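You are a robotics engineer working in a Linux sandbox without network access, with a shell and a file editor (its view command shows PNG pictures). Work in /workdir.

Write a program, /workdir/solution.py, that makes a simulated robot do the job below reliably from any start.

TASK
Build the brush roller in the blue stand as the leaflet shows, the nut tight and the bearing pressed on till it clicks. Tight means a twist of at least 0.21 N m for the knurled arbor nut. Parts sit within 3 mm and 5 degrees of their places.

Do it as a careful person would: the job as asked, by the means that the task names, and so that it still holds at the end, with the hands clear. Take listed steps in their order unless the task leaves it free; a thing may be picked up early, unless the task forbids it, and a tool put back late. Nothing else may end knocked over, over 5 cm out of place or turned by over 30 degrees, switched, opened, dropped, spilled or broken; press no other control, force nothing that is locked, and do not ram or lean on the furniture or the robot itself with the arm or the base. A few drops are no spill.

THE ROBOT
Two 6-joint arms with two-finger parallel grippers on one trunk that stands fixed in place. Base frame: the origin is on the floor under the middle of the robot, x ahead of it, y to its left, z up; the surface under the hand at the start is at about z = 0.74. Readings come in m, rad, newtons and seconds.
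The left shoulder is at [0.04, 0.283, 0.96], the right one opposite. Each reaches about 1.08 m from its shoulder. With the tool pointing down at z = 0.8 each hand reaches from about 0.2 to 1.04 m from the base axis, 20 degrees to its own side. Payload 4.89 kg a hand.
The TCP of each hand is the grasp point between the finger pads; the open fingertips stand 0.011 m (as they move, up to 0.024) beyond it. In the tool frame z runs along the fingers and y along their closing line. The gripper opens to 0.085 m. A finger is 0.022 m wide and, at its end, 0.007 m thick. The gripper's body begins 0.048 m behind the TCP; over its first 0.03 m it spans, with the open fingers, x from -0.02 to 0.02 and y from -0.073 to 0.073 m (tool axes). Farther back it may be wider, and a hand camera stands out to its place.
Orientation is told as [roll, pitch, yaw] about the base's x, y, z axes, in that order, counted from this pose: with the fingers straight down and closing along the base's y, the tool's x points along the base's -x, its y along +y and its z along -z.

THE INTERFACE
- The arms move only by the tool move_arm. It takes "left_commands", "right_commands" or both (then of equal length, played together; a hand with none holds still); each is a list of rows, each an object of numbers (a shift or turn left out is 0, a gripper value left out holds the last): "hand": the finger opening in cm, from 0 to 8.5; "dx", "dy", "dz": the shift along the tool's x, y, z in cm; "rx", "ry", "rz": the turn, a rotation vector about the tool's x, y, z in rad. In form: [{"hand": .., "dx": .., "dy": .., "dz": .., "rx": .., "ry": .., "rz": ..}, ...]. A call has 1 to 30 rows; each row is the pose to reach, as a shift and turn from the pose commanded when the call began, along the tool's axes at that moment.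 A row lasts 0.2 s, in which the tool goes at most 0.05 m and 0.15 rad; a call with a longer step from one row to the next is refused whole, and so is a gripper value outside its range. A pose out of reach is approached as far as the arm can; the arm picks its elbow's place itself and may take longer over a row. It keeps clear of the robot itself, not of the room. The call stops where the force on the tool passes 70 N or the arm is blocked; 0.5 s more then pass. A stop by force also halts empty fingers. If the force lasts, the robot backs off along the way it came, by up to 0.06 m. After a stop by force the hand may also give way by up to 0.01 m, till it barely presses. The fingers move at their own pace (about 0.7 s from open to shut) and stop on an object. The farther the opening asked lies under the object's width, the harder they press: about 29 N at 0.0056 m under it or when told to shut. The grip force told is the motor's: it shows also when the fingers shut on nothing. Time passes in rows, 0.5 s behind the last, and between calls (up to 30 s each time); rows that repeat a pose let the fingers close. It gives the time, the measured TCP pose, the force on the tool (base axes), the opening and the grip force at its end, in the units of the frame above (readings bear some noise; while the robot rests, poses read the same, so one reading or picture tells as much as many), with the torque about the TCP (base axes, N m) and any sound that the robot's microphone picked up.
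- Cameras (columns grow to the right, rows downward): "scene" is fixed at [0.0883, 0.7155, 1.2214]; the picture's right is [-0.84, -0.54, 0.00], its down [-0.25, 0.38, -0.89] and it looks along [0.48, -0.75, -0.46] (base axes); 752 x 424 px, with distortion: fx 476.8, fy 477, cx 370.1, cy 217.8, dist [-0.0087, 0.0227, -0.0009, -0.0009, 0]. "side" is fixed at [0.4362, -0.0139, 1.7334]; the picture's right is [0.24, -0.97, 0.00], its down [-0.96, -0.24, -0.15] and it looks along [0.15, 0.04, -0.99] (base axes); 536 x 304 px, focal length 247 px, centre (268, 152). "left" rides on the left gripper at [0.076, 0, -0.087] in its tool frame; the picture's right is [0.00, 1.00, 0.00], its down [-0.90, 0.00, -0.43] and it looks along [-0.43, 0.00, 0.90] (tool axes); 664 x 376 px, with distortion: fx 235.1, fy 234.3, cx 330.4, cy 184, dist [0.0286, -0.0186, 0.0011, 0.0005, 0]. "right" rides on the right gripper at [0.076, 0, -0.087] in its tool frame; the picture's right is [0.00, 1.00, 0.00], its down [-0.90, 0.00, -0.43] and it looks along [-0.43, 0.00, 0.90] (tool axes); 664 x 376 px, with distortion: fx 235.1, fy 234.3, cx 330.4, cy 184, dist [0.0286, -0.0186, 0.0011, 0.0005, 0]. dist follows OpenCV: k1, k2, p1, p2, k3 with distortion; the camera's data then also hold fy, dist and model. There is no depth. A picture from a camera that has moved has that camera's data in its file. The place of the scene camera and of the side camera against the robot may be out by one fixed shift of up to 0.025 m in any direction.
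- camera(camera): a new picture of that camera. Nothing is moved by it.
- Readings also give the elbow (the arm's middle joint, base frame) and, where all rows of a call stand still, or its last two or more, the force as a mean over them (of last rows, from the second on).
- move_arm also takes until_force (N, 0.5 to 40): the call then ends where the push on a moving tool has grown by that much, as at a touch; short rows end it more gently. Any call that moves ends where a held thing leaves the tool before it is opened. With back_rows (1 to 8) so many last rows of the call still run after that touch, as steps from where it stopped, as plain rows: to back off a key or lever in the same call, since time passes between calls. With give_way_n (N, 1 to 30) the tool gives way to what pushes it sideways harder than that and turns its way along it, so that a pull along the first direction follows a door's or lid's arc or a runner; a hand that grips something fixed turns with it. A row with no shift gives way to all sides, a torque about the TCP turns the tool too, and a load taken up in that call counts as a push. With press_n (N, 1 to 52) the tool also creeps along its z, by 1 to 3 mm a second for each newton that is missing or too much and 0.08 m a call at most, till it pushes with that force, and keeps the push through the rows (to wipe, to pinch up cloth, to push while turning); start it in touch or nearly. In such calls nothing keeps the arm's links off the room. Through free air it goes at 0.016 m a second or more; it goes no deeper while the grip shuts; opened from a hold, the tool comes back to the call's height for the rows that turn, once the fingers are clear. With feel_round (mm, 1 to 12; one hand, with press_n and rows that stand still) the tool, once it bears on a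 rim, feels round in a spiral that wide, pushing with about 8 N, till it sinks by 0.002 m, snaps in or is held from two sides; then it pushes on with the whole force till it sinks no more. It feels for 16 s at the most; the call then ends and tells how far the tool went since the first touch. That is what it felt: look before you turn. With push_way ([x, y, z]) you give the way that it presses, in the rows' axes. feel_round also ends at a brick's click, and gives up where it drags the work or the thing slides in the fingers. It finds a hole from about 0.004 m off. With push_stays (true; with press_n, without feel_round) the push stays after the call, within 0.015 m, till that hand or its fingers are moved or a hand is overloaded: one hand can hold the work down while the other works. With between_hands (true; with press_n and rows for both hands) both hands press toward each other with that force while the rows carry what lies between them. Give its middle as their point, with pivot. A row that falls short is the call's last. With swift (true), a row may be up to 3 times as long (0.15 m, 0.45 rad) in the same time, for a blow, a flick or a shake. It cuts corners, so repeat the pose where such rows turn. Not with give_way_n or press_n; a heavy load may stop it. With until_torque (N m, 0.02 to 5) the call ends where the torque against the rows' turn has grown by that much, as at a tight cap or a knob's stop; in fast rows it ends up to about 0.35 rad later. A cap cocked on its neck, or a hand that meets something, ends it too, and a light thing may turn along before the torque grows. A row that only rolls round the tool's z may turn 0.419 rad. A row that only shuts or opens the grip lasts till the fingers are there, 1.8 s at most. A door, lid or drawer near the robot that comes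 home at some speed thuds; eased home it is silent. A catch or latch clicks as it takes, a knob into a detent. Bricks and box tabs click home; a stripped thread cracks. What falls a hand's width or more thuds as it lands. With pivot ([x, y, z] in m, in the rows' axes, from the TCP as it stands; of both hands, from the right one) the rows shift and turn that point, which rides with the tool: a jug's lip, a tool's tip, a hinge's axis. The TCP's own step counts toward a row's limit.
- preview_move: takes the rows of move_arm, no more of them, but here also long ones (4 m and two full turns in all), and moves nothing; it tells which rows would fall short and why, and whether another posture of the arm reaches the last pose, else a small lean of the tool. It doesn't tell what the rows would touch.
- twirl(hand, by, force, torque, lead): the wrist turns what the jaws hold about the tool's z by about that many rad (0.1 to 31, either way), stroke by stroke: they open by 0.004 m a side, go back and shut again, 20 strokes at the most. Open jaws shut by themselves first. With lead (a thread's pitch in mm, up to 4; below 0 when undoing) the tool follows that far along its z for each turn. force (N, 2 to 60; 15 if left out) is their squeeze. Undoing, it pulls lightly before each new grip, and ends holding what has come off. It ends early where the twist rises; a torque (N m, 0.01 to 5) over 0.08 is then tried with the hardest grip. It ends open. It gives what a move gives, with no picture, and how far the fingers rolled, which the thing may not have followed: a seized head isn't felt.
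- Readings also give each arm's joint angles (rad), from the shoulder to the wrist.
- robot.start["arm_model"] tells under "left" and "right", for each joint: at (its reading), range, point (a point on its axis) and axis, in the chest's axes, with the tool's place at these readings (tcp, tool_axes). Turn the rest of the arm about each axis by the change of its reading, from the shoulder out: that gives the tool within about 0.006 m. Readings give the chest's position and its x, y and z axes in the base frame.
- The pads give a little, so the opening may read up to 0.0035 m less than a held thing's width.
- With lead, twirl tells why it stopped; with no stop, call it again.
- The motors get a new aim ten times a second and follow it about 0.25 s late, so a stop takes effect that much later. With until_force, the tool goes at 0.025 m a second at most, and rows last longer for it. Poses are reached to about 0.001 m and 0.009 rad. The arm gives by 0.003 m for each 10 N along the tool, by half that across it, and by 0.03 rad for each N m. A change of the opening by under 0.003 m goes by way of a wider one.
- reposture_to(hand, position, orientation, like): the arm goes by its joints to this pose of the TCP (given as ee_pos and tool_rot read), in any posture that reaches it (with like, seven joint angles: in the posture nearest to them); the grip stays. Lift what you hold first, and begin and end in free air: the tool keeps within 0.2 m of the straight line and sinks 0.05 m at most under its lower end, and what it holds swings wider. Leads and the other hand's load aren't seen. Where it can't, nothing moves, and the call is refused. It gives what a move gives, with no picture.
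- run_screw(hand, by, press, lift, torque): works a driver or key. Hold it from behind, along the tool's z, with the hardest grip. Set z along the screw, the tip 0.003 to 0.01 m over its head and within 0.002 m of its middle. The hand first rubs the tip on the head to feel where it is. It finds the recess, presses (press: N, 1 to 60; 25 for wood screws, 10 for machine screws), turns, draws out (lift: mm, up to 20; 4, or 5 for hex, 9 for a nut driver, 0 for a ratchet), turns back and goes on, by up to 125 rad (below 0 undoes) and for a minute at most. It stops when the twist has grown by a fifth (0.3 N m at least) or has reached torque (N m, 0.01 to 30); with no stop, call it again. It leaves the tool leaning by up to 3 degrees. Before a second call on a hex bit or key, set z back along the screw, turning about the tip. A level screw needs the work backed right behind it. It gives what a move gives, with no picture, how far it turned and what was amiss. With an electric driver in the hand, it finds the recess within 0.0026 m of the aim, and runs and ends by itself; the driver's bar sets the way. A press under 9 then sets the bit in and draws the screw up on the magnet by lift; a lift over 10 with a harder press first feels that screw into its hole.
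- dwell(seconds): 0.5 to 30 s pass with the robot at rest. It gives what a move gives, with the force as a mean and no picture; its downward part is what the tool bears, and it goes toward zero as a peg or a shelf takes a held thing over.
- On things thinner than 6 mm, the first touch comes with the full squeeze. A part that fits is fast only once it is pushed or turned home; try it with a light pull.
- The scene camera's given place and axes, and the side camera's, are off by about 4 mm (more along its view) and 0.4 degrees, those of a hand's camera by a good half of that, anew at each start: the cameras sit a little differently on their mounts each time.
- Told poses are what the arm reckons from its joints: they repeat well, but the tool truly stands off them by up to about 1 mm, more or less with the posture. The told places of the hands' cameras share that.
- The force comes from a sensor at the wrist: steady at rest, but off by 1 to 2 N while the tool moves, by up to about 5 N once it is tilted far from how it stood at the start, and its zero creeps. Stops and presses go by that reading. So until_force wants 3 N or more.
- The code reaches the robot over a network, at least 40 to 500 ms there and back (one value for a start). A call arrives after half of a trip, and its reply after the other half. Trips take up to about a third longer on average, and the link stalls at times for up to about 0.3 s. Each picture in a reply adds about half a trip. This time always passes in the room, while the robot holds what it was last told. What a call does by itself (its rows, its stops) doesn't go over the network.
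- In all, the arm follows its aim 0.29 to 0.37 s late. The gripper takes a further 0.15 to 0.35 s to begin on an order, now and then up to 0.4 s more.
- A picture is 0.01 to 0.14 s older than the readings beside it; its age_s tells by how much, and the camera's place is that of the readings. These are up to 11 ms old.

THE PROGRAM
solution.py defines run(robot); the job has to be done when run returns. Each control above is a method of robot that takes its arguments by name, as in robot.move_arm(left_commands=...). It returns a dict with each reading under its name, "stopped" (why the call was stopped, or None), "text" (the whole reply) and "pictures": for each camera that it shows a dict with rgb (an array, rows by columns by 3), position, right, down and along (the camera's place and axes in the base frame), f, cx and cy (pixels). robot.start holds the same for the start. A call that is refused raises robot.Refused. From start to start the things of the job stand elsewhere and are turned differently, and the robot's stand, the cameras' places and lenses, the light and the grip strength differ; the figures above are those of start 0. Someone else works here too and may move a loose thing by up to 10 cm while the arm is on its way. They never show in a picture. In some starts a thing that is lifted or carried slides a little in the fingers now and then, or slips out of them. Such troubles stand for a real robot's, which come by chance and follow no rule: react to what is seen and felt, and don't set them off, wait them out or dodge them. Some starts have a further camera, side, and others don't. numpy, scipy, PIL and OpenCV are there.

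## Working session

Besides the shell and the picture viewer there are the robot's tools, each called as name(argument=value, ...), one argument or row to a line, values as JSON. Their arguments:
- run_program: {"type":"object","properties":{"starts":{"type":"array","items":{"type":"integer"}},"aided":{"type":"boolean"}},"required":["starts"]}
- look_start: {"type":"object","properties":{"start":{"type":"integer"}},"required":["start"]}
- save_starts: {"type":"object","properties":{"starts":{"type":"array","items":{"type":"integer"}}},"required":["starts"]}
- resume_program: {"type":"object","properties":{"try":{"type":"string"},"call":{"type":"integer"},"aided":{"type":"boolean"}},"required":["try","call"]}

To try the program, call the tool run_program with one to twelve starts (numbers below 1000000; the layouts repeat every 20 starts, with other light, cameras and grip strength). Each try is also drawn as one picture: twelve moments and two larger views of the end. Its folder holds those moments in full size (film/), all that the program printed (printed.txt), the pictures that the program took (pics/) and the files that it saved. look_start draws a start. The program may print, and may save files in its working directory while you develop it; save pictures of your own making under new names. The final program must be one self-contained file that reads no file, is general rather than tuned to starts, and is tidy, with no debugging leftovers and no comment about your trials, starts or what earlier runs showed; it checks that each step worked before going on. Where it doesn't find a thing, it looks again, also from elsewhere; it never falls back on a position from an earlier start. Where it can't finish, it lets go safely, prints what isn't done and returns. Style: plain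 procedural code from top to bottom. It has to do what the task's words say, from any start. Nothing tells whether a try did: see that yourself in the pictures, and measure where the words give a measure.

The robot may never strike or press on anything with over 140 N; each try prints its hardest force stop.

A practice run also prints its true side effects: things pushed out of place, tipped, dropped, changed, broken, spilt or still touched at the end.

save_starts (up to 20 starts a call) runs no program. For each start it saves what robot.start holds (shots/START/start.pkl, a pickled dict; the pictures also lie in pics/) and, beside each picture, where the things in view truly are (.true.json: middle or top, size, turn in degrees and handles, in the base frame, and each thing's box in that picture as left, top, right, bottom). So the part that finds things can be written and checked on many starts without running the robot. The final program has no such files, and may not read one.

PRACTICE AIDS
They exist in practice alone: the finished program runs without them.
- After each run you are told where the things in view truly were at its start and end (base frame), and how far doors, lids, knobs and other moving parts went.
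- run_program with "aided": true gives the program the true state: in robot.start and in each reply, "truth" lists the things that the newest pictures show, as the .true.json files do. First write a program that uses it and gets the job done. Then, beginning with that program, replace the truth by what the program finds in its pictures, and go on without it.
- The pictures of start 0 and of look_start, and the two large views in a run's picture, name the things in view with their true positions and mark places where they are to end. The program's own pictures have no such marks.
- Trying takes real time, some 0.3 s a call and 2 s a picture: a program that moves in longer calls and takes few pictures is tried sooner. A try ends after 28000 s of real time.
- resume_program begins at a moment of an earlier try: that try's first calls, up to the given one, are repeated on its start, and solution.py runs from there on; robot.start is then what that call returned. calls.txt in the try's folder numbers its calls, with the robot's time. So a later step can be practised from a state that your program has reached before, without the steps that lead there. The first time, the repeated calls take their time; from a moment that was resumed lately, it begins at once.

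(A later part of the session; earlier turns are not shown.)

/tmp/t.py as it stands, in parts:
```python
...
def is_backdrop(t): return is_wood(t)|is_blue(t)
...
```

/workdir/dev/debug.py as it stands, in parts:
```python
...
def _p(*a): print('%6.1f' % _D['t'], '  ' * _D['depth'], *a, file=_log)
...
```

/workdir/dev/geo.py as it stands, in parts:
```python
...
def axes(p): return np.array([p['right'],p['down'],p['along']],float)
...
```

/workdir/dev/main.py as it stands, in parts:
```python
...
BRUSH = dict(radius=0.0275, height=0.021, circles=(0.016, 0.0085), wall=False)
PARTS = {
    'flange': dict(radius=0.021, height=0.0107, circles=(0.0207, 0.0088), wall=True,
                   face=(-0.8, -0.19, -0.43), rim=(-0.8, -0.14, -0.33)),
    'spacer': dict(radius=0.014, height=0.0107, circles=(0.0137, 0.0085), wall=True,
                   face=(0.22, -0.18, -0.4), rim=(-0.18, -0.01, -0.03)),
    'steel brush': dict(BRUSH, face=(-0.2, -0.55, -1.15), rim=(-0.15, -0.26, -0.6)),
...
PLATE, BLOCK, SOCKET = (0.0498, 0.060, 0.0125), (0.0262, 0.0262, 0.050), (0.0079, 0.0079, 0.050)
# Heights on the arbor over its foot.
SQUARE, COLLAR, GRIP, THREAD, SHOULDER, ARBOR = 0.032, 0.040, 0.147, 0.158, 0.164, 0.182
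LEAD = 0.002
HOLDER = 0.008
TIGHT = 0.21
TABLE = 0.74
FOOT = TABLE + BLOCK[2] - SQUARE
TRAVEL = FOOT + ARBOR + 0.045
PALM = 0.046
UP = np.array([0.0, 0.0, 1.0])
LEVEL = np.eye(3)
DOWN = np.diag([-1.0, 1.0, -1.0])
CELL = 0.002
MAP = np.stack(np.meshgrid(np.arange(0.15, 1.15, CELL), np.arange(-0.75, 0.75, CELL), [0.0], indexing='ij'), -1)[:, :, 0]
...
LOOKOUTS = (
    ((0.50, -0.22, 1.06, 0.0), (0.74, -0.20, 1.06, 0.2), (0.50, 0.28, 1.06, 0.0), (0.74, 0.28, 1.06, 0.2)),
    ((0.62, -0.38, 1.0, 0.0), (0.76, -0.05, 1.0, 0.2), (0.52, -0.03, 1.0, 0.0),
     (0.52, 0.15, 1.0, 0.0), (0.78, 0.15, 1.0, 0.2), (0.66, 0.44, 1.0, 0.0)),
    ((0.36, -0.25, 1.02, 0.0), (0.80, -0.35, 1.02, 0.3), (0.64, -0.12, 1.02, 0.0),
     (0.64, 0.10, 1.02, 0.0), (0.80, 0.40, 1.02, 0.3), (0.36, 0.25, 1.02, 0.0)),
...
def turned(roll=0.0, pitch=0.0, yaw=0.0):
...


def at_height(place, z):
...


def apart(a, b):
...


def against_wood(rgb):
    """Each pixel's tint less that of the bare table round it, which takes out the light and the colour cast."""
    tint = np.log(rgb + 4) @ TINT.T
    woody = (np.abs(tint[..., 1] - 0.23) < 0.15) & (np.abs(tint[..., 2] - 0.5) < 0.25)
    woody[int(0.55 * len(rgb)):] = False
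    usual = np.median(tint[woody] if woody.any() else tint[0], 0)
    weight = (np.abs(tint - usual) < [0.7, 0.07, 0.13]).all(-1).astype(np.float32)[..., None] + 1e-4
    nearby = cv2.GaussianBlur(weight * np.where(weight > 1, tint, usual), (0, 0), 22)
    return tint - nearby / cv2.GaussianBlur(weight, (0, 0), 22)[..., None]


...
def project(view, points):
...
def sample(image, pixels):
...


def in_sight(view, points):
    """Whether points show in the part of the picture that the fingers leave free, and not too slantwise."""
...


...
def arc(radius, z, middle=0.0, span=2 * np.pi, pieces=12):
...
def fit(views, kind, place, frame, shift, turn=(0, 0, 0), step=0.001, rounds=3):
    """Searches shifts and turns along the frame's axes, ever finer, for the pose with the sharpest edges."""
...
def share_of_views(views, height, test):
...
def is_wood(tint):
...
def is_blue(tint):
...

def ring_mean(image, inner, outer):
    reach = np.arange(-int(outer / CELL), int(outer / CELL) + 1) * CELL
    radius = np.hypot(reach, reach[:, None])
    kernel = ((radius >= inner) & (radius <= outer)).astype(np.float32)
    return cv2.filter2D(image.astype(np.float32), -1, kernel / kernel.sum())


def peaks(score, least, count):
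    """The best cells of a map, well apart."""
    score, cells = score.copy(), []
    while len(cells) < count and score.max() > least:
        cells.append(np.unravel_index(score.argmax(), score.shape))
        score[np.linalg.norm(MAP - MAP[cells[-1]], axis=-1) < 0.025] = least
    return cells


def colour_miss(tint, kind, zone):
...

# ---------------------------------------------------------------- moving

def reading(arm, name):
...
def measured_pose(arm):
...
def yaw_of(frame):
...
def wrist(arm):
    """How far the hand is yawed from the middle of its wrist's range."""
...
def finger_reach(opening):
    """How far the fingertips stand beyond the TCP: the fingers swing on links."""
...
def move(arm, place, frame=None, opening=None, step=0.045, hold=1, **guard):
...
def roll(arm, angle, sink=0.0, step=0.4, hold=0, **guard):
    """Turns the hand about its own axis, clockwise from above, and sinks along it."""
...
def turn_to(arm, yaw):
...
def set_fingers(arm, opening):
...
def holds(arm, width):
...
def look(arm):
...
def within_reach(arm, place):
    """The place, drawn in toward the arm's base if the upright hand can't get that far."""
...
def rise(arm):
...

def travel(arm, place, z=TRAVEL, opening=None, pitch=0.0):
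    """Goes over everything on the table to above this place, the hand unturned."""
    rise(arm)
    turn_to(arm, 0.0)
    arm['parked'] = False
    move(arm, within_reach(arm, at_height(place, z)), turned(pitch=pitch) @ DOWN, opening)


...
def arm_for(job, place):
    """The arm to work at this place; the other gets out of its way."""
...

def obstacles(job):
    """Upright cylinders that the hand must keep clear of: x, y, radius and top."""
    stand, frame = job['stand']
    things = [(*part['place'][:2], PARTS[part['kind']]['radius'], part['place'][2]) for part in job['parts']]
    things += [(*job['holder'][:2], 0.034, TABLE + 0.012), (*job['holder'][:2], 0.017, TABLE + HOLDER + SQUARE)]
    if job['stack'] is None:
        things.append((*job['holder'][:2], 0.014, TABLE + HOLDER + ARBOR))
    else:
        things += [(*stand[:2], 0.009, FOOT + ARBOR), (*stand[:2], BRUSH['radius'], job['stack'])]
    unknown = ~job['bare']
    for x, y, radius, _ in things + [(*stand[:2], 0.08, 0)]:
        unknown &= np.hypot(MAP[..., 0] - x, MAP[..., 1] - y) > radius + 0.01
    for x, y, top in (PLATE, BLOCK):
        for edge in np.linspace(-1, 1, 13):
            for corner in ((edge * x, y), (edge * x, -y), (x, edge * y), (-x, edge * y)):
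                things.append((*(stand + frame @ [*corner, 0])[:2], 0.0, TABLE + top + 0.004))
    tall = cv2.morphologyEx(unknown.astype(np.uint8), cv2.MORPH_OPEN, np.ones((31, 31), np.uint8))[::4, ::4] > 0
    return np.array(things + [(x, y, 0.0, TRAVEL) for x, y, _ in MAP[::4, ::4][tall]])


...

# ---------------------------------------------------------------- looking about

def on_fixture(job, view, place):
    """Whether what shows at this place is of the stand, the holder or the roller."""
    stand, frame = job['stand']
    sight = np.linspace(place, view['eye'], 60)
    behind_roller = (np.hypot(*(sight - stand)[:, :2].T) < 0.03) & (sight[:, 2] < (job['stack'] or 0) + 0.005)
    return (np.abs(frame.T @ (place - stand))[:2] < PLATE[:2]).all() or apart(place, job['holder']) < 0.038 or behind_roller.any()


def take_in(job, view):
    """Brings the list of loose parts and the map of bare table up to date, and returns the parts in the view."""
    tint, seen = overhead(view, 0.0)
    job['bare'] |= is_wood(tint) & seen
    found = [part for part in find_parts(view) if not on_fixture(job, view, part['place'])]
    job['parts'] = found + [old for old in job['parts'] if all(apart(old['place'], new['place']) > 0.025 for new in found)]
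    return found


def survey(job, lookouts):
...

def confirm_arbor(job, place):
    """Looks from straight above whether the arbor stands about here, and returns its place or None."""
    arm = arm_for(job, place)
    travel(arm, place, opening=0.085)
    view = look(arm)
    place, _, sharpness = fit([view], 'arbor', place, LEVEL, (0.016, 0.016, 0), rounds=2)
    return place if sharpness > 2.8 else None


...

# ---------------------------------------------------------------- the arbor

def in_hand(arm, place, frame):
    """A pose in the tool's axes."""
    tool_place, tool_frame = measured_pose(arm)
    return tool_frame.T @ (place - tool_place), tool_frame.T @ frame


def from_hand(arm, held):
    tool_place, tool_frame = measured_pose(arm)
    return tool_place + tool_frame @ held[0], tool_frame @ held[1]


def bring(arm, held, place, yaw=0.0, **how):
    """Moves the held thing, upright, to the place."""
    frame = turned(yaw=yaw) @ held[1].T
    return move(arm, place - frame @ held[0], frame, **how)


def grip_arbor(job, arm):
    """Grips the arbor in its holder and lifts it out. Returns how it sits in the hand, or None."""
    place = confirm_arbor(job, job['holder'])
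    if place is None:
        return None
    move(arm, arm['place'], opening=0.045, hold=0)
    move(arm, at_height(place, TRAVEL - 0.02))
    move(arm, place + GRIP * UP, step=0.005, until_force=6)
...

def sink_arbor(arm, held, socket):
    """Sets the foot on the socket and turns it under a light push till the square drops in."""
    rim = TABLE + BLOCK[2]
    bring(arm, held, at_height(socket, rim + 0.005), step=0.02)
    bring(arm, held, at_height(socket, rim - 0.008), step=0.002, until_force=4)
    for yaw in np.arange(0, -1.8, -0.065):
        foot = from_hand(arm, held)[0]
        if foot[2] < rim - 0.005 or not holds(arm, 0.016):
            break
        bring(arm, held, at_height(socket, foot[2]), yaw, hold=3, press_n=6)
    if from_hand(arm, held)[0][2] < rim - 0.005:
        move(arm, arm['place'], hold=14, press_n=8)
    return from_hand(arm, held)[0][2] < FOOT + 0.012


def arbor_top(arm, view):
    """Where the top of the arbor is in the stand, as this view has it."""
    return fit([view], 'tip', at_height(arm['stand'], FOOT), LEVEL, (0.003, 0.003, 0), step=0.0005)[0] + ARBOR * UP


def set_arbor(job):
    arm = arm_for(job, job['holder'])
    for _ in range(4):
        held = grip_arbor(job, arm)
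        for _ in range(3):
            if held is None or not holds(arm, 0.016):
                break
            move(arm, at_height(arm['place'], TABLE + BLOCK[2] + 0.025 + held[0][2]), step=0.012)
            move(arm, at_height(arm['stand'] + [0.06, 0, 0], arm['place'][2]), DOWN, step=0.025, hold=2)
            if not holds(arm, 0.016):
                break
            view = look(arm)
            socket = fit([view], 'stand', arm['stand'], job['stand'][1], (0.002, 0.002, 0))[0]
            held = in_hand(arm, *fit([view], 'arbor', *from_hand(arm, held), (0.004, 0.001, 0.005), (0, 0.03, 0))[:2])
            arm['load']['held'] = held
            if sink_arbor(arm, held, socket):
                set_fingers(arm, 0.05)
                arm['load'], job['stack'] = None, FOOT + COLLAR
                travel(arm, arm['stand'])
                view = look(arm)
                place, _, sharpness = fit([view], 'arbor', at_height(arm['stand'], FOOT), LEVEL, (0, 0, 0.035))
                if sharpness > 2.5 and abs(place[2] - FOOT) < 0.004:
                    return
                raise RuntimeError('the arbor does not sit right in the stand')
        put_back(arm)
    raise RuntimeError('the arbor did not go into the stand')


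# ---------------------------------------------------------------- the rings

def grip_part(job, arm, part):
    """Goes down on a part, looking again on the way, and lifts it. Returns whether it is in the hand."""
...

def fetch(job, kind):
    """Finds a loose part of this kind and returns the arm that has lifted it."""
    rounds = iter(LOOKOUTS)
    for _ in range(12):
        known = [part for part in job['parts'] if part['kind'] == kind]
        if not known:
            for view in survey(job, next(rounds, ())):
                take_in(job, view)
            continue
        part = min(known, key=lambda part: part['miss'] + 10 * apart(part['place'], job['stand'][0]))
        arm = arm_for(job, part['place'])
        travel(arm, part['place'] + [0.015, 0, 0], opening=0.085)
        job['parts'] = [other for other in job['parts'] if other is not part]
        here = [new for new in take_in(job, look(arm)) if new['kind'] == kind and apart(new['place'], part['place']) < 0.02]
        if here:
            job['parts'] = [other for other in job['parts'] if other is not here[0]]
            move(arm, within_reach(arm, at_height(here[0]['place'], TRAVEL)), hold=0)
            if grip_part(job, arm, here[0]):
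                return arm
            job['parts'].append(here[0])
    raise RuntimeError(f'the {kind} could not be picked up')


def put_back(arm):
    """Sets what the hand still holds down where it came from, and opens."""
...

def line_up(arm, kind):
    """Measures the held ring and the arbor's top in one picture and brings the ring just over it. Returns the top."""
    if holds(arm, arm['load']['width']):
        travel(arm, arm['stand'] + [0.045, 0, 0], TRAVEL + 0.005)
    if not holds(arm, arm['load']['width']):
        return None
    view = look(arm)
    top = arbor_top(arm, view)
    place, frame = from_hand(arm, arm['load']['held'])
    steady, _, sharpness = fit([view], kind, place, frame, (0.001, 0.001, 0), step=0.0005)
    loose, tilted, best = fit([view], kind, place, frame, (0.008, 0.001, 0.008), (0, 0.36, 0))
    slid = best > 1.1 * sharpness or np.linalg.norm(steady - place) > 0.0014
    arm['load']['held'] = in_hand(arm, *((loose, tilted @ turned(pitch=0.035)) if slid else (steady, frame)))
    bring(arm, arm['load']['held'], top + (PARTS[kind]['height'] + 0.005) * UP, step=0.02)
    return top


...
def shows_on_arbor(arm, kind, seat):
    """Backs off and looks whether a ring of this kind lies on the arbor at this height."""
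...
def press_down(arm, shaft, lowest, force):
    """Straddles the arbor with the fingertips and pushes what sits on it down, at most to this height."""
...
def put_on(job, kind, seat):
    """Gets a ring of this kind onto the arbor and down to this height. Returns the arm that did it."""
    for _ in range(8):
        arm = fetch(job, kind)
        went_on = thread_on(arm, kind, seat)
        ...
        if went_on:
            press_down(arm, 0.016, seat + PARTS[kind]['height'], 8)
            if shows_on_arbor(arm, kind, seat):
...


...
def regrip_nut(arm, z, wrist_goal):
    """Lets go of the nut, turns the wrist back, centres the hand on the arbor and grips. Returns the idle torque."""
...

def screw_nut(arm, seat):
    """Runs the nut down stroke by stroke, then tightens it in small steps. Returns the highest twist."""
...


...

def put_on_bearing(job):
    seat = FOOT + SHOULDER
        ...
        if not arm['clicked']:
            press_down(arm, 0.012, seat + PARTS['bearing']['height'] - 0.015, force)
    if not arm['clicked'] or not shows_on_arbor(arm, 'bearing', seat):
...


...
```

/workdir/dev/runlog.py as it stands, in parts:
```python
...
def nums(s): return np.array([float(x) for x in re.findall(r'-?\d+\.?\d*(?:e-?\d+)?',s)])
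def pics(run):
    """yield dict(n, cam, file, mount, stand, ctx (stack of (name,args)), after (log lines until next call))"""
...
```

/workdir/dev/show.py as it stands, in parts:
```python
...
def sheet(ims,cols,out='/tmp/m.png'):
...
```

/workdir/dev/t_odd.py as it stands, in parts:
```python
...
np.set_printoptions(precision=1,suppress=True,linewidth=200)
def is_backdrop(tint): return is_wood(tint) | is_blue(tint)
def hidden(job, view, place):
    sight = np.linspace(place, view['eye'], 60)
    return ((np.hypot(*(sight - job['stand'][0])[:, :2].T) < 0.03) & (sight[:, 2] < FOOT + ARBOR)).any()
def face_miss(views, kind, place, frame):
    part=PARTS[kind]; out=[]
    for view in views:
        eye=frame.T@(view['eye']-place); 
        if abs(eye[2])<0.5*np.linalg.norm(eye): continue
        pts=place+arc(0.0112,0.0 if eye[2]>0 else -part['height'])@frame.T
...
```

```bash
cd /workdir; cp dev/main.py dev/v3b.py; python3 - <<'E'
import re
p='/workdir/dev/main.py'
s=open(p).read()
def rep(a,b,count=1):
    global s
    assert s.count(a)>=1, a
    assert count!=1 or s.count(a)==1, ('multi',a)
    s=s.replace(a,b)
def between(start,end,new):
    global s
    i=s.index(start); j=s.index(end,i)
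    s=s[:i]+new+s[j:]

rep("""SQUARE, COLLAR, GRIP, THREAD, SHOULDER, ARBOR = 0.032, 0.040, 0.147, 0.158, 0.164, 0.182
LEAD = 0.002
""","""SQUARE, COLLAR, GRIP, THREAD, SHOULDER, ARBOR = 0.032, 0.040, 0.147, 0.158, 0.164, 0.182
SHAFT, STUB, LEAD = 0.016, 0.012, 0.002
""")
rep("""TRAVEL = FOOT + ARBOR + 0.045
""","""TRAVEL = FOOT + ARBOR + 0.045
HIGH = 1.08
""")
rep("""def against_wood(rgb):""","""def distance_to(place):
    return np.hypot(MAP[..., 0] - place[0], MAP[..., 1] - place[1])


def against_wood(rgb):""")
rep("""def ring_mean(image""","""def is_backdrop(tint):
    return is_wood(tint) | is_blue(tint)


def stands_out(tint):
    return ~is_backdrop(tint)


def ring_mean(image""")
rep("score[np.linalg.norm(MAP - MAP[cells[-1]], axis=-1) < 0.025] = least","score[distance_to(MAP[cells[-1]]) < 0.025] = least")

rep("""# ---------------------------------------------------------------- moving
""",'''def find_lying_arbor(views):
    """The middle of the arbor and its heading from foot to top if it lies on the table, else None."""
    # Its shape from above, zone by zone: weight, from and to along it, from and to beside it.
    zones = ((1.0, 0.0, ARBOR, 0.0, 0.005), (-1.0, 0.0, ARBOR, 0.015, 0.021), (0.3, SQUARE, COLLAR, 0.008, 0.014),
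             (-0.15, 0.012, 0.027, 0.01, 0.014), (-0.15, 0.045, 0.06, 0.01, 0.014),
             (-0.1, -0.014, -0.002, 0.0, 0.008), (-0.1, ARBOR + 0.002, ARBOR + 0.014, 0.0, 0.008))
    covered = (1 - share_of_views(views, 0.012, is_backdrop)).astype(np.float32)
    grid = np.stack(np.meshgrid(*[np.arange(-55, 56) * CELL] * 2, indexing='ij'), -1)
    found, best = None, 0.7
    for heading in np.arange(0, 2 * np.pi, 0.04):
        along, beside = (grid @ turned(yaw=heading)[:2, :2] + [ARBOR / 2, 0]).transpose(2, 0, 1)
        kernel = np.zeros(along.shape, np.float32)
        for weight, start, end, inner, outer in zones:
            zone = (along >= start) & (along <= end) & (np.abs(beside) >= inner) & (np.abs(beside) <= outer)
            kernel += weight * zone / zone.sum()
        score = cv2.filter2D(covered, -1, kernel)
        for cell in peaks(score, best, 1):
            found, best = (at_height(MAP[cell], TABLE + 0.011), heading), score[cell]
    return found


def find_standing_arbor(views):
    """The foot of the arbor and no heading if it stands anywhere, else None."""
    column = np.mean([share_of_views(views, height, stands_out) for height in np.arange(0.07, ARBOR, 0.02)], 0)
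    for cell in peaks(ring_mean(column, 0, 0.005) - ring_mean(column, 0.02, 0.024), 0.4, 3):
        place = at_height(MAP[cell], TABLE + 0.025)
        showing = [view for view in views if in_sight(view, place + 0.1 * UP)]
        if len(showing) > 1:
            place, _, sharpness = fit(showing, 'arbor', place, LEVEL, (0.008, 0.008, 0.026), step=0.002)
            if sharpness > 2.5:
                return place, None
    return None


def face_miss(views, kind, place, frame):
    """How far the colour of a ring in this pose is from that of its kind. A slanted face may be lighter or darker."""
    part, misses = PARTS[kind], []
    for view in views:
        eye = frame.T @ (view['eye'] - place)
        if abs(eye[2]) > 0.5 * np.linalg.norm(eye):
            face = place + arc(0.0112, 0.0 if eye[2] > 0 else -part['height']) @ frame.T
            tints = part['face'] + (sample(view['tint'], project(view, face)) - part['face']) * [0.4, 1, 1]
            misses.append(np.minimum(colour_miss(tints, kind, 'face'), 20).mean())
    return np.mean(misses or [8])


def find_askew(views, kind, spot):
    """The middle and the axis of a ring that lies about here in any way, or None."""
    half, poses = PARTS[kind]['height'] / 2, []
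    for tilt, count, step in ((0.0, 1, 0.0), (0.4, 6, np.pi / 3), (0.8, 10, np.pi / 5), (np.pi / 2, 8, np.pi / 8)):
        for frame in (turned(pitch=tilt, yaw=k * step) for k in range(count)):
            place = at_height(spot, TABLE + 0.017) + half * frame[:, 2]
            poses.append(fit(views, kind, place, frame, (0.012, 0.012, 0.012), step=0.002, rounds=1))
    found, best = None, 3.3
    for place, frame, _ in sorted(poses, key=lambda pose: -pose[2])[:4]:
        place, frame, sharpness = fit(views, kind, place, frame, (0.002, 0.002, 0.002), (0.24, 0.24, 0), 0.002, 2)
        likeness = sharpness - 0.1 * face_miss(views, kind, place, frame)
        if likeness > best:
            found, best = (place - half * frame[:, 2], frame[:, 2]), likeness
    return found


# ---------------------------------------------------------------- moving
''')

between('def obstacles(job):','# ---------------------------------------------------------------- looking about','''def beside_known(job, margin):
    """The map without the stand's block, the holder, the known parts and this much round them."""
    known = [(part['place'], PARTS[part['kind']]['radius']) for part in job['parts']]
    known += [(job['stand'][0], 0.031), (job['holder'], 0.025)]
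    return np.all([distance_to(place) > radius + margin for place, radius in known], 0)


def under_large_things(job):
    """The part of the map that is off the table or under large things such as the leaflet."""
    unknown = ~job['bare'] & beside_known(job, 0.01) & (distance_to(job['stand'][0]) > 0.09)
    return cv2.morphologyEx(unknown.astype(np.uint8), cv2.MORPH_OPEN, np.ones((31, 31), np.uint8)) > 0


def bare_spot(job, arm):
    """A place on the table, at this arm's side, with nothing near it."""
    roomy = (ring_mean(job['bare'], 0, 0.07) > 0.97) & beside_known(job, 0.07)
    cost = distance_to((0.47, 0.45 * arm['side'])) + 9 * ~roomy
    return at_height(MAP[np.unravel_index(cost.argmin(), cost.shape)], TABLE)


def obstacles(job, near):
    """Level discs round this place that the hand must keep clear of: x, y, z and radius."""
    (stand, frame), holder = job['stand'], job['holder']
    arbor = at_height(stand, FOOT) if job['stack'] else holder
    things = [(*part['place'], PARTS[part['kind']]['radius']) for part in job['parts']]
    things += [(*holder, 0.034), (*(holder + SQUARE * UP), 0.017)]
    things += [(*(arbor + z * UP), 0.009) for z in np.linspace(COLLAR, ARBOR, 12)]
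    if job['stack']:
        things += [(*at_height(stand, z), BRUSH['radius']) for z in np.linspace(FOOT + COLLAR, job['stack'], 10)]
    for x, y, top in (PLATE, BLOCK):
        for edge in np.linspace(-1, 1, 13):
            for point in ((edge * x, y), (edge * x, -y), (x, edge * y), (-x, edge * y)):
                things.append((*(stand + frame @ [*point, top]), 0.0))
    things = np.array(things + [(x, y, TRAVEL, 0.0) for x, y, _ in MAP[::4, ::4][under_large_things(job)[::4, ::4]]])
    return things[np.hypot(*(things[:, :2] - near[:2]).T) < 0.25]


def clearance(things, place, frame, opening):
    """The least sideways gap between the obstacles and the hand: fingers, links, body and camera."""
    local, gap = (things[:, :3] - place) @ frame, 1.0
    for x_from, x_to, half_width, tip in ((-0.011, 0.011, opening / 2 + 0.01, 0.028), (-0.014, 0.014, opening / 2 + 0.022, -0.011),
                                          (-0.02, 0.02, 0.073, -0.036), (-0.04, 0.1, 0.045, -0.058)):
        outside = np.abs(local[:, :2] - [(x_from + x_to) / 2, 0]) - [(x_to - x_from) / 2, half_width]
        gaps = np.linalg.norm(np.maximum(outside, 0), axis=1) + np.minimum(outside.max(1), 0) - things[:, 3]
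        gap = min(gap, gaps[local[:, 2] < tip].min(initial=1.0))
    return gap


def clear_yaw(job, arm, place, opening, wish=0.0):
    """The yaw near the wish in which the hand gets from where it hovers down to the place with room to spare."""
    things, way = obstacles(job, place), np.linspace(arm['place'], place, 5)
    yaws = yaw_of(arm['frame']) - wrist(arm) + np.linspace(-2.9, 2.9, 59)
    gaps = np.array([min(clearance(things, spot, turned(yaw=yaw) @ DOWN, opening) for spot in way) for yaw in yaws])
    best = (np.minimum(gaps, 0.02) - 0.002 * np.abs(yaws - wish)).argmax()
    return yaws[best], gaps[best]


def in_hand(arm, place, frame):
    """A pose in the tool's axes."""
    tool_place, tool_frame = measured_pose(arm)
    return tool_frame.T @ (place - tool_place), tool_frame.T @ frame


def from_hand(arm, held):
    tool_place, tool_frame = measured_pose(arm)
    return tool_place + tool_frame @ held[0], tool_frame @ held[1]


def bring(arm, held, place, yaw=0.0, **how):
    """Moves the held thing, upright, to the place."""
    frame = turned(yaw=yaw) @ held[1].T
    return move(arm, place - frame @ held[0], frame, **how)


def set_down(arm):
    """Sets what the hand still holds down at its home, opens and rises."""
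    load = arm['load']
    if load and not holds(arm, 0.0):
        travel(arm, load['home'], step=0.025)
    if load and not holds(arm, 0.0):
        bring(arm, load['held'], at_height(load['home'], from_hand(arm, load['held'])[0][2]), hold=2)
        bring(arm, load['held'], load['home'] - 0.01 * UP, step=0.004, until_force=5)
    set_fingers(arm, min(load['width'] + 0.014, 0.085) if load else 0.085)
    arm['load'] = None
    rise(arm)
    set_fingers(arm, 0.085)


''')
rep("def travel(arm, place, z=TRAVEL, opening=None, pitch=0.0):","def travel(arm, place, z=TRAVEL, opening=None, pitch=0.0, step=0.045):")
rep("turned(pitch=pitch) @ DOWN, opening)","turned(pitch=pitch) @ DOWN, opening, step)")

between('def on_fixture(','def take_in(','''def behind_roller(job, view, place):
    sight = np.linspace(place, view['eye'], 60)
    return ((np.hypot(*(sight - job['stand'][0])[:, :2].T) < 0.03) & (sight[:, 2] < (job['stack'] or 0) + 0.005)).any()


def on_fixture(job, view, place):
    """Whether what shows at this place is of the stand, the holder or the roller."""
    stand, frame = job['stand']
    on_plate = (np.abs(frame.T @ (place - stand))[:2] < PLATE[:2]).all()
    return on_plate or apart(place, job['holder']) < 0.038 or behind_roller(job, view, place)


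''')
rep('''def confirm_arbor(job, place):''','''def round_about(place, z, spread):
    """Lookouts that show this place from four sides."""
    return [(place[0] + ahead, place[1] + aside, z, 0.0)
            for ahead, aside in ((0.0, -spread), (0.12, -spread), (0.12, spread), (0.0, spread))]


def confirm_arbor(job, place):''')
rep('''    travel(arm, place, opening=0.085)
    view = look(arm)
    place, _, sharpness = fit([view], 'arbor', place, LEVEL, (0.016, 0.016, 0), rounds=2)
    return place if sharpness > 2.8 else None''','''    travel(arm, place, max(TRAVEL, place[2] + ARBOR + 0.055), 0.085)
    place, _, sharpness = fit([look(arm)], 'arbor', place, LEVEL, (0.016, 0.016, 0), rounds=2)
    return place if sharpness > 2.4 else None''')

i=s.index('# ---------------------------------------------------------------- the arbor'); j=s.index('def sink_arbor(')
s=s[:i]+'''# ---------------------------------------------------------------- the arbor

def grip_arbor(job, arm, place):
    """Grips the standing arbor and lifts it. Returns whether it is in the hand."""
    place = confirm_arbor(job, place)
    if place is None:
        return False
    move(arm, arm['place'], opening=0.045, hold=0)
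    move(arm, place + (ARBOR + 0.035) * UP)
    move(arm, place + GRIP * UP, step=0.005, until_force=6)
    place, _, sharpness = fit([look(arm)], 'arbor', place, LEVEL, (0.005, 0.005, 0))
    if sharpness < 2.4:
        return False
    move(arm, place + GRIP * UP)
    set_fingers(arm, 0.0)
    if not holds(arm, SHAFT):
        set_fingers(arm, 0.045)
        return False
    if apart(place, job['holder']) < 0.015:
        job['holder'] = at_height(place, TABLE + HOLDER)
    arm['load'] = dict(held=in_hand(arm, place, LEVEL), home=place, width=SHAFT)
    move(arm, arm['place'] + 0.07 * UP, step=0.012)
    return holds(arm, SHAFT)


'''+s[j:]
rep("if foot[2] < rim - 0.005 or not holds(arm, 0.016):","if foot[2] < rim - 0.005 or not holds(arm, SHAFT):")
rep('''    """Sets the foot on the socket and turns it under a light push till the square drops in."""''','''    """Sets the foot on the socket and turns it under a light push till the square drops in. Returns whether it did."""''')

between('def arbor_top(','# ---------------------------------------------------------------- the rings','''def seat_arbor(job, arm):
    """Carries the arbor to the stand, measures both in one picture and sinks it in. Returns whether it sits there."""
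    for _ in range(3):
        held = arm['load']['held']
        for spot in (arm['place'], arm['stand'] + [0.06, 0, 0]):
            move(arm, at_height(spot, TABLE + BLOCK[2] + 0.025 + held[0][2]), DOWN, step=0.012, hold=2)
            if not holds(arm, SHAFT):
                return False
        view = look(arm)
        socket = fit([view], 'stand', arm['stand'], job['stand'][1], (0.002, 0.002, 0))[0]
        held = in_hand(arm, *fit([view], 'arbor', *from_hand(arm, held), (0.004, 0.001, 0.005), (0, 0.03, 0))[:2])
        arm['load']['held'] = held
        if sink_arbor(arm, held, socket):
            set_fingers(arm, 0.05)
            arm['load'] = None
            travel(arm, arm['stand'])
            view, foot = look(arm), at_height(arm['stand'], FOOT)
            seated, perched = (fit([view], 'arbor', foot + lift * UP, LEVEL, (0.001, 0.001, 0))[2] for lift in (0.0, SQUARE))
            return seated > max(2.4, perched)
        if not holds(arm, SHAFT):
            break
    return False


def find_arbor(job, arm):
    """Looks for the arbor under the hand and then all over the table. Returns its place and, if it lies, its heading."""
    move(arm, within_reach(arm, at_height(arm['place'], HIGH)), step=0.035)
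    for lookouts in (round_about(arm['place'], HIGH, 0.12), *LOOKOUTS):
        for _ in range(2):
            views = survey(job, lookouts)
            found = find_lying_arbor(views) or find_standing_arbor(views)
            if not found:
                break
            for view in views:
                take_in(job, view)
            lookouts = round_about(found[0] - [0.03, 0, 0], 1.04, 0.06)
        if found:
            return found
    raise RuntimeError('the arbor got away and was not found')


def pick_up_lying(job, arm, middle, heading):
    """Grips the lying arbor across its shaft, so that it can be set down on its foot."""
    frame, along = turned(yaw=heading + np.pi) @ DOWN, turned(yaw=heading)[:, 0]
    foot, things = middle - ARBOR / 2 * along, obstacles(job, middle)
    spots = [at_height(foot + far * along, TABLE + 0.002 + finger_reach(SHAFT)) for far in (0.11, 0.1, 0.12, 0.09, 0.08)]
    spot = max(spots, key=lambda spot: min(clearance(things, spot, frame, 0.034), 0.004))
    travel(arm, spot, opening=0.034)
    turn_to(arm, heading + np.pi)
    move(arm, spot + 0.06 * UP, frame, step=0.03)
    if move(arm, spot, step=0.004, until_force=6):
        move(arm, arm['place'] + 0.002 * UP)
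    set_fingers(arm, 0.0)
    if holds(arm, SHAFT):
        # Its collar keeps the foot a little higher than the top.
        held = in_hand(arm, foot + 0.005 * UP, LEVEL)[0] * [1, 0, 1], DOWN @ turned(pitch=-np.pi / 2 - 0.055)
        arm['load'] = dict(held=held, home=bare_spot(job, arm), width=SHAFT)
        move(arm, arm['place'] + 0.06 * UP, step=0.012)
    else:
        set_fingers(arm, 0.034)


def set_arbor(job):
    place, heading = job['holder'], None
    for _ in range(8):
        arm = arm_for(job, place)
        if heading is not None:
            pick_up_lying(job, arm, place, heading)
        elif grip_arbor(job, arm, place) and seat_arbor(job, arm):
            job['stack'] = FOOT + COLLAR
            return
        set_down(arm)
        place, heading = find_arbor(job, arm)
    raise RuntimeError('the arbor did not go into the stand')


''')

between('def fetch(job, kind):','def line_up(','''def roomiest_grip(job, arm, kind, middle, axis):
    """The hand's pose, leaning if need be, with most room to close on the ring's level diameter, and that room."""
    radius, height, stand = PARTS[kind]['radius'], PARTS[kind]['height'], job['stand'][0]
    things = obstacles(job, middle)
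    things = things[things[:, 2] > middle[2] - abs(axis[2]) * height / 2 - np.hypot(*axis[:2]) * radius + 0.005]
    grips = []
    for yaw in yaw_of(arm['frame']) - wrist(arm) + np.linspace(-2.6, 2.6, 53):
        for frame in (turned(pitch=lean, yaw=yaw) @ DOWN for lean in np.linspace(-0.6, 0.6, 9)):
            over_roller = apart(middle - 0.2 * frame[:, 2], stand) < min(0.12, apart(middle, stand) - 0.001)
            for aside in () if over_roller or abs(frame[:, 1] @ axis) > 0.12 else (0.0, -0.005, 0.005):
                place = middle + frame @ [aside, 0, 0.006 - finger_reach(2 * radius)]
                gap = clearance(things, place, frame, 2 * radius + 0.012)
                worth = min(gap, 0.005) + 0.02 * abs(frame[:, 2] @ axis) + 0.002 * frame[0, 2] - 0.3 * abs(aside)
                grips.append((worth, place, frame, gap))
    return max(grips, key=lambda grip: grip[0])[1:]


def lay_flat(job, kind, middle, axis):
    """Picks up a ring that lies askew or in a corner, and lays it on bare table."""
    arm, width = arm_for(job, middle), 2 * PARTS[kind]['radius']
    job['parts'] = [part for part in job['parts'] if apart(part['place'], middle) > 0.018]
    travel(arm, middle, opening=width + 0.012)
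    place, frame, gap = roomiest_grip(job, arm, kind, middle, axis)
    if gap < -0.008:
        return
    above = place + frame[:, 2] / frame[2, 2] * (TRAVEL - place[2])
    turn_to(arm, yaw_of(frame))
    move(arm, above, frame)
    if move(arm, place, frame, step=0.005, until_force=5):
        move(arm, arm['place'] - 0.003 * frame[:, 2])
    if np.linalg.norm(arm['place'] - place) < 0.015:
        set_fingers(arm, 0.0)
    held = in_hand(arm, middle, LEVEL)[0] * [1, 0, 1], DOWN
    if not holds(arm, width) or move(arm, above, frame, step=0.005, until_force=12):
        move(arm, above, frame, width + 0.012, step=0.01)
        return
    home = bare_spot(job, arm) + PARTS[kind]['height'] * UP
    job['parts'].append(dict(kind=kind, place=home, miss=0.0))
    arm['load'] = dict(held=held, home=home, width=width)
    set_down(arm)


def odd_spots(job, kind, views):
    """Places where something about as large as this part lies that is not accounted for."""
    odd, radius = share_of_views(views, 0.012, stands_out) * beside_known(job, 0.003), PARTS[kind]['radius']
    score = ring_mean(odd, 0, radius) - 0.7 * ring_mean(odd, radius + 0.006, radius + 0.02)
    score *= ring_mean(under_large_things(job), 0, radius + 0.01) < 0.05
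    return [at_height(MAP[cell], TABLE + 0.012) for cell in peaks(score, 0.15, 5)]


def rescue(job, kind, spots):
    """Looks closely at these spots for a ring of this kind, however it lies, and lays the first one flat."""
    for spot in spots:
        views = survey(job, round_about(spot, TRAVEL, 0.07))
        views = [view for view in views if in_sight(view, spot) and not behind_roller(job, view, spot)]
        found = views and find_askew(views, kind, spot)
        if found:
            lay_flat(job, kind, *found)
            return


def fetch(job, kind):
    """Finds a loose part of this kind and returns the arm that has lifted it."""
    views, searches, failures = [], 0, 0
    while searches < 8 and failures < 9:
        known = [part for part in job['parts'] if part['kind'] == kind]
        if not known:
            if searches % 4 < len(LOOKOUTS):
                for view in survey(job, LOOKOUTS[searches % 4]):
                    take_in(job, view)
                    views.append(view)
            else:
                rescue(job, kind, odd_spots(job, kind, views))
                views = []
            searches += 1
            continue
        part = min(known, key=lambda part: part['miss'] + 10 * apart(part['place'], job['stand'][0]))
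        arm = arm_for(job, part['place'])
        travel(arm, part['place'] + [0.015, 0, 0], opening=0.085)
        job['parts'] = [other for other in job['parts'] if other is not part]
        here = [new for new in take_in(job, look(arm)) if new['kind'] == kind and apart(new['place'], part['place']) < 0.02]
        failures += 1
        if here:
            job['parts'] = [other for other in job['parts'] if other is not here[0]]
            move(arm, within_reach(arm, at_height(here[0]['place'], TRAVEL)), hold=0)
            if grip_part(job, arm, here[0]):
                return arm
            job['parts'].append(here[0])
            if failures % 3 == 0:
                rescue(job, kind, [here[0]['place']])
    raise RuntimeError(f'the {kind} could not be picked up')


def arbor_top(arm, view):
    """Where the top of the arbor is in the stand, as this view has it."""
    return fit([view], 'tip', at_height(arm['stand'], FOOT), LEVEL, (0.003, 0.003, 0), step=0.0005)[0] + ARBOR * UP


''')
s=s.replace('put_back(arm)','set_down(arm)')
rep("press_down(arm, 0.016, seat","press_down(arm, SHAFT, seat")
rep("press_down(arm, 0.012, seat","press_down(arm, STUB, seat")

between('def screw_nut(','def put_on_bearing(','''def bears_twist(arm):
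    """Whether the nut stands a twist well over the one asked for."""
    set_fingers(arm, 0.045)
    roll(arm, wrist(arm) - 1.0)
    arm['reply'] = arm['robot'].twirl(hand=arm['name'], by=1.5, torque=1.2 * TIGHT, force=60)
    arm['place'], arm['frame'] = measured_pose(arm)
    return 'rose to the torque' in arm['reply']['text']


def screw_nut(arm, seat):
    """Runs the nut down stroke by stroke, then tightens it in small steps. Returns whether it is tight."""
    above_seat = 0.0025 + finger_reach(2 * PARTS['nut']['radius'])
    z, lowest = FOOT + THREAD + above_seat, seat + above_seat
    travel(arm, arm['top'], opening=0.045)
    idle = []
    for _ in range(14):
        idle.append(regrip_nut(arm, z, 2.4))
        sink = min(LEAD * 4.8 / (2 * np.pi), z - lowest)
        z -= sink
        if roll(arm, 4.8, sink, until_torque=0.1) and z < lowest + LEAD:
            break
    for stroke in range(7):
        idle.append(regrip_nut(arm, lowest, 1.0))
        for _ in range(12):
            roll(arm, 0.09, hold=2)
            firm = reading(arm, 'ft_torque')[2] - np.mean(idle) > 1.7 * TIGHT
            if firm:
                break
        if (firm or stroke >= 3) and bears_twist(arm):
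            return True
    return False


def put_on_nut(job):
    arm = put_on(job, 'nut', FOOT + THREAD)
    tight = screw_nut(arm, job['stack'])
    set_fingers(arm, 0.05)
    if not tight or not shows_on_arbor(arm, 'nut', job['stack']):
        raise RuntimeError('the nut did not get tight')


''')
open(p,'w').write(s)
E
python3 -m py_compile dev/main.py; wc -l dev/main.py; awk 'length>130' dev/main.py; python3 -m pyflakes dev/main.py 2>&1 | head
cat > dev/t_arbor3.py <<'E'
import sys,time; sys.path.insert(0,'/workdir/dev')
from runlog import *; from show import *
from main import *
np.set_printoptions(precision=1,suppress=True,linewidth=200)
for s in range(60,72):
    run=f'016_start{s}'; P=[p for p in pics(run) if p['cam']=='left']
    T=nums([l for l in open(f'runs/{run}/log.txt') if 'TRUTH arbor [' in l][-1].split('TRUTH')[1])
    V=[view(p) for p in P[-4:-1]]; t=time.time()
    L=find_lying_arbor(V); S=find_standing_arbor(V)
    print(s,'tilt',T[4],'lie',L and ((L[0]-T[:3])*1000,round(np.degrees(L[1]))),'stand',S and (S[0]+UP*ARBOR/2-T[:3])*1000,'%.1fs'%(time.time()-t))
E
python3 dev/t_arbor3.py
```

```text
1136 dev/main.py
    for x_from, x_to, half_width, tip in ((-0.011, 0.011, opening / 2 + 0.01, 0.028), (-0.014, 0.014, opening / 2 + 0.022, -0.011),
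python3.13: No module named pyflakes
60 tilt 0.0 lie (array([ 23., 576., -80.]), 2) stand [-0.1  1.1 -1.4] 3.7s
61 tilt 93.0 lie (array([ 0., -1.,  0.]), 282) stand None 3.2s
62 tilt 0.0 lie (array([ 27., 554., -80.]), 360) stand [-0.8  0.2  5. ] 3.4s
63 tilt 0.0 lie (array([ 30., 590., -80.]), 2) stand [-0.9  0.  -2.6] 3.5s
64 tilt 93.0 lie (array([0., 0., 0.]), 328) stand None 3.2s
65 tilt 0.0 lie (array([ 24., 555., -80.]), 2) stand [-0.7  0.6  0.6] 3.5s
66 tilt 96.0 lie (array([ 2.,  1., -4.]), 341) stand None 3.4s
67 tilt 93.0 lie (array([-76., 565.,   0.]), 181) stand None 3.2s
68 tilt 0.0 lie (array([ 29., 568., -80.]), 2) stand [0.1 0.2 0.8] 3.4s
69 tilt 93.0 lie (array([1., 2., 0.]), 215) stand None 3.2s
70 tilt 0.0 lie (array([ 30., 627., -80.]), 2) stand [-1.1  0.6 -3.7] 3.4s
71 tilt 86.0 lie (array([ 26., 650.,  -7.]), 2) stand None 3.1s
```

```bash
cd /workdir; sed -i 's/score = cv2.filter2D(covered, -1, kernel)/score = cv2.filter2D(covered, -1, kernel, borderType=cv2.BORDER_REPLICATE)/' dev/main.py; python3 dev/t_arbor3.py
cat > /tmp/t.py <<'E'
import sys,time; sys.path.insert(0,'/workdir/dev')
from runlog import *; from show import *
import main
from main import *
np.set_printoptions(precision=1,suppress=True,linewidth=200)
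# false positives on ordinary surveys (arbor standing in holder)
for run in sorted(glob.glob('/workdir/runs/017*')):
    run=run.split('/')[-1]; P=list(pics(run))[:4]
    T=nums([l for l in open(f'/workdir/runs/{run}/log.txt') if 'TRUTH arbor [' in l][0].split('TRUTH')[1])
    V=[view(p) for p in P]
    L=find_lying_arbor(V); S=find_standing_arbor(V)
    print(run,'lie',L and (L[0]*1000,round(np.degrees(L[1]))),'stand',S and (S[0]+UP*ARBOR/2-T[:3])*1000)
E
python3 /tmp/t.py
```

```text
60 tilt 0.0 lie (array([ 23., 576., -80.]), 2) stand [-0.1  1.1 -1.4] 3.5s
61 tilt 93.0 lie (array([ 0., -1.,  0.]), 282) stand None 3.3s
62 tilt 0.0 lie None stand [-0.8  0.2  5. ] 3.4s
63 tilt 0.0 lie (array([ 30., 590., -80.]), 2) stand [-0.9  0.  -2.6] 3.3s
64 tilt 93.0 lie (array([0., 0., 0.]), 328) stand None 3.2s
65 tilt 0.0 lie (array([ 24., 555., -80.]), 2) stand [-0.7  0.6  0.6] 3.3s
66 tilt 96.0 lie (array([ 2.,  1., -4.]), 341) stand None 3.2s
67 tilt 93.0 lie (array([ 2., -1.,  0.]), 330) stand None 3.2s
68 tilt 0.0 lie (array([ 29., 568., -80.]), 2) stand [0.1 0.2 0.8] 3.3s
69 tilt 93.0 lie (array([1., 2., 0.]), 215) stand None 3.2s
70 tilt 0.0 lie (array([ 30., 627., -80.]), 2) stand [-1.1  0.6 -3.7] 3.4s
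71 tilt 86.0 lie (array([ 26., 650.,  -7.]), 2) stand None 3.3s
017_start72 lie None stand None
017_start73 lie None stand None
017_start74 lie (array([564., 738., 751.]), 0) stand None
017_start75 lie (array([438., 698., 751.]), 179) stand None
017_start76 lie (array([744., 652., 751.]), 181) stand None
017_start77 lie (array([446., 688., 751.]), 358) stand None
017_start78 lie (array([712., 740., 751.]), 0) stand None
017_start79 lie (array([ 974., -358.,  751.]), 87) stand None
017_start86 lie (array([542., 738., 751.]), 0) stand None
017_start87 lie None stand None
017_start89 lie (array([482., 696., 751.]), 179) stand None
017_start91 lie (array([714., 652., 751.]), 360) stand None
```

```bash
cd /workdir; cat > /tmp/t.py <<'E'
import sys,time; sys.path.insert(0,'/workdir/dev')
from runlog import *; from show import *
from main import *
ims=[]
for run,sl in (('016_start60',slice(-4,-1)),('016_start71',slice(-4,-1)),('017_start76',slice(0,4)),('017_start79',slice(0,4))):
    P=[p for p in pics(run) if p['cam']=='left' or run[2]=='7'][sl]
    V=[view(p) for p in P]
    c=1-share_of_views(V,0.012,is_backdrop); seen=share_of_views(V,0.012,lambda t:True)
    im=np.stack([c,c,c*seen],-1)[::-1,::-1]*255
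    ims.append(im.astype(np.uint8))
sheet(ims,2)
E
python3 /tmp/t.py
```

```text
(no output)
```

View /tmp/m.png

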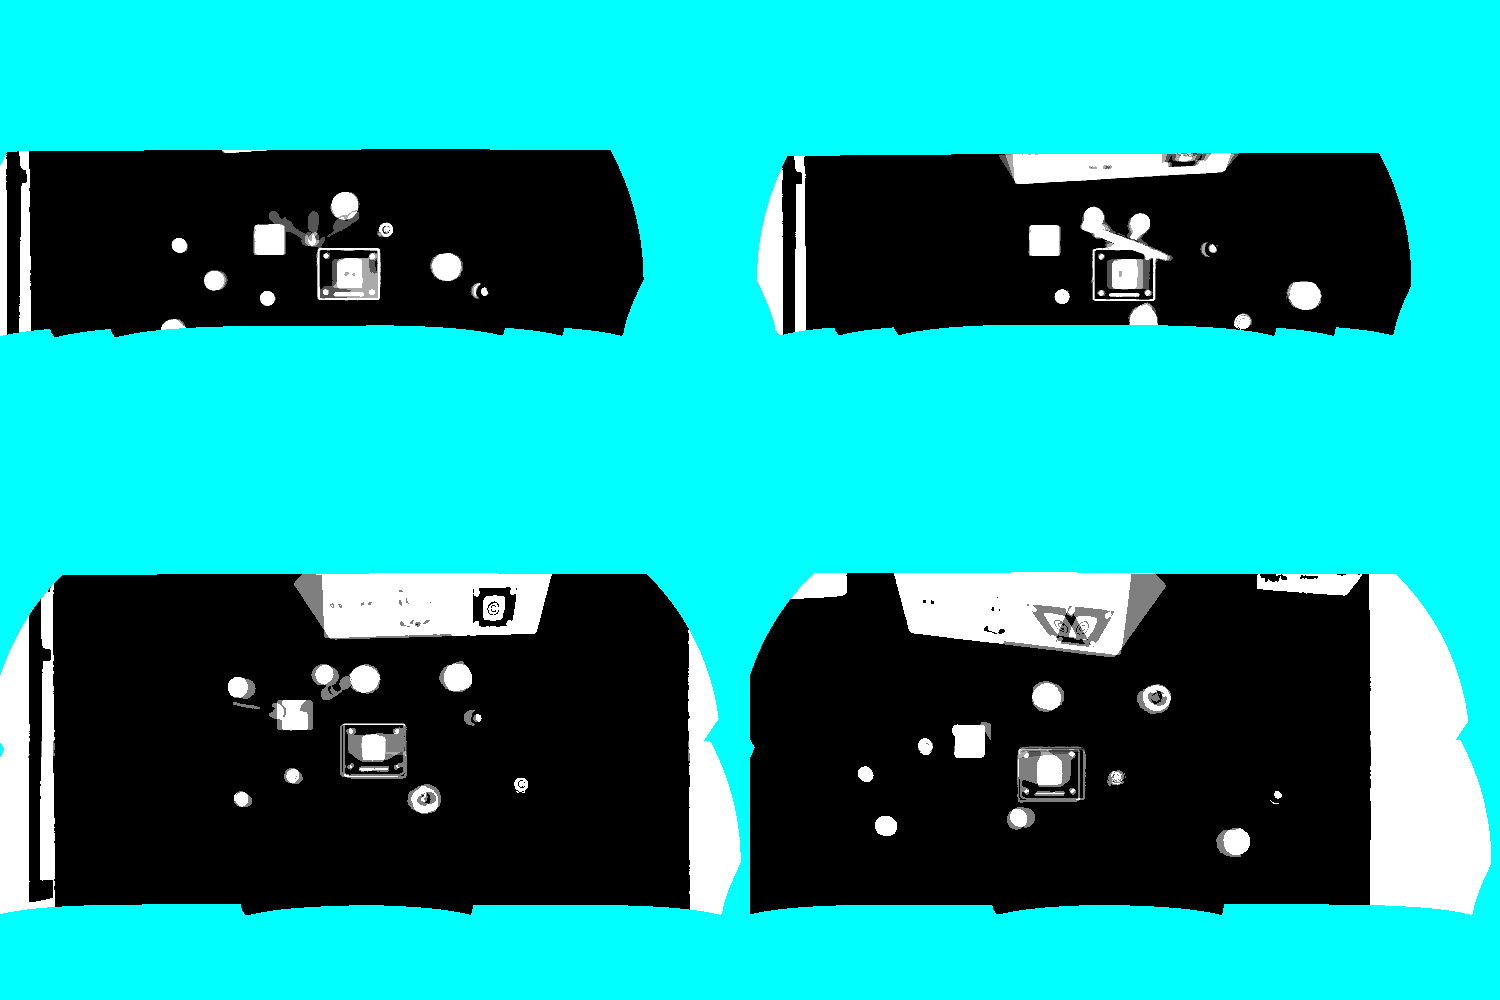

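```bash
cd /workdir; python3 - <<'E'
p='/workdir/dev/main.py'
s=open(p).read()
def rep(a,b):
    global s
    assert s.count(a)==1, a
    s=s.replace(a,b)
rep('''def find_lying_arbor(views):
    """The middle of the arbor and its heading from foot to top if it lies on the table, else None."""''','''def find_lying_arbor(views, area):
    """The middle of the arbor and its heading from foot to top if it lies in this area of the map, else None."""''')
rep("score = cv2.filter2D(covered, -1, kernel, borderType=cv2.BORDER_REPLICATE)","score = cv2.filter2D(covered, -1, kernel, borderType=cv2.BORDER_REPLICATE) * area")
rep('''def under_large_things(job):
    """The part of the map that is off the table or under large things such as the leaflet."""
    unknown = ~job['bare'] & beside_known(job, 0.01) & (distance_to(job['stand'][0]) > 0.09)
    return cv2.morphologyEx(unknown.astype(np.uint8), cv2.MORPH_OPEN, np.ones((31, 31), np.uint8)) > 0
''','''def unknown_ground(job):
    """The part of the map where neither the table nor a thing of the job has been seen."""
    return ~job['bare'] & beside_known(job, 0.01) & (distance_to(job['stand'][0]) > 0.09)


def under_large_things(job):
    """The part of the map that is off the table or under large things such as the leaflet."""
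    return cv2.morphologyEx(unknown_ground(job).astype(np.uint8), cv2.MORPH_OPEN, np.ones((31, 31), np.uint8)) > 0
''')
rep('''    for lookouts in (round_about(arm['place'], HIGH, 0.12), *LOOKOUTS):
        for _ in range(2):
            views = survey(job, lookouts)
            found = find_lying_arbor(views) or find_standing_arbor(views)
            if not found:
                break
            for view in views:
                take_in(job, view)
            lookouts = round_about(found[0] - [0.03, 0, 0], 1.04, 0.06)
''','''    for lookouts in (round_about(arm['place'], HIGH, 0.12), round_about(arm['place'] - [0.04, 0, 0], HIGH, 0.17), *LOOKOUTS):
        for _ in range(2):
            views = survey(job, lookouts)
            found = find_lying_arbor(views, ~unknown_ground(job)) or find_standing_arbor(views)
            if not found:
                break
            for view in views:
                take_in(job, view)
            lookouts = round_about(found[0] - [0.015, 0, 0], HIGH - 0.04, 0.06)
''')
rep('''    for x_from, x_to, half_width, tip in ((-0.011, 0.011, opening / 2 + 0.01, 0.028), (-0.014, 0.014, opening / 2 + 0.022, -0.011),
                                          (-0.02, 0.02, 0.073, -0.036), (-0.04, 0.1, 0.045, -0.058)):
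''','''    boxes = ((-0.011, 0.011, opening / 2 + 0.01, 0.028), (-0.014, 0.014, opening / 2 + 0.022, -0.011),
             (-0.02, 0.02, 0.073, -0.036), (-0.04, 0.1, 0.045, -0.058))
    for x_from, x_to, half_width, tip in boxes:
''')
open(p,'w').write(s)
E
cat > dev/more.py <<'E'
MORE = 'seat_arbor find_arbor pick_up_lying set_down rescue lay_flat bears_twist'.split(); MOREQ = 'find_lying_arbor find_standing_arbor find_askew roomiest_grip odd_spots bare_spot'.split()
E
cat > dev/exp_drop2.py <<'E'


_seat = seat_arbor
_drops = []
def seat_arbor(job, arm):
    if _drops: return _seat(job, arm)
    _drops.append(1); robot = arm['robot']
    rng = np.random.default_rng(int(robot.start['pictures']['left']['rgb'].astype(int).sum()))
    goal = at_height(arm['stand'] + [0.06, 0, 0], arm['place'][2])
    share = rng.uniform(0.05, 1.0); speed = rng.choice([0.012, 0.025, 0.035])
    if rng.random() < 0.25:
        move(arm, goal, step=0.025); goal = at_height(arm['stand'], goal[2]); share = rng.uniform(0.2, 0.8); speed = 0.01
    _p('DROP share', share, 'speed', speed)
    d = goal - arm['place']; n = int(np.linalg.norm(d) / speed) + 1; k = max(int(share * n) - 1, 0)
    loc = arm['frame'].T @ d * 100
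    rows = [dict(dx=loc[0] * i / n, dy=loc[1] * i / n, dz=0.0, hand=0.0 if i <= k else 2.2) for i in range(1, min(n, k + 5) + 1)]
    arm['reply'] = robot.move_arm(**{arm['name'] + '_commands': rows}); arm['place'], arm['frame'] = measured_pose(arm)
    set_fingers(arm, 0.0)
    return False
ORDER = ('flange',)
E
cat dev/main.py dev/exp_drop2.py dev/more.py dev/debug.py > solution.py; python3 -m py_compile solution.py; rm -rf __pycache__
```

```text
(no output)
```

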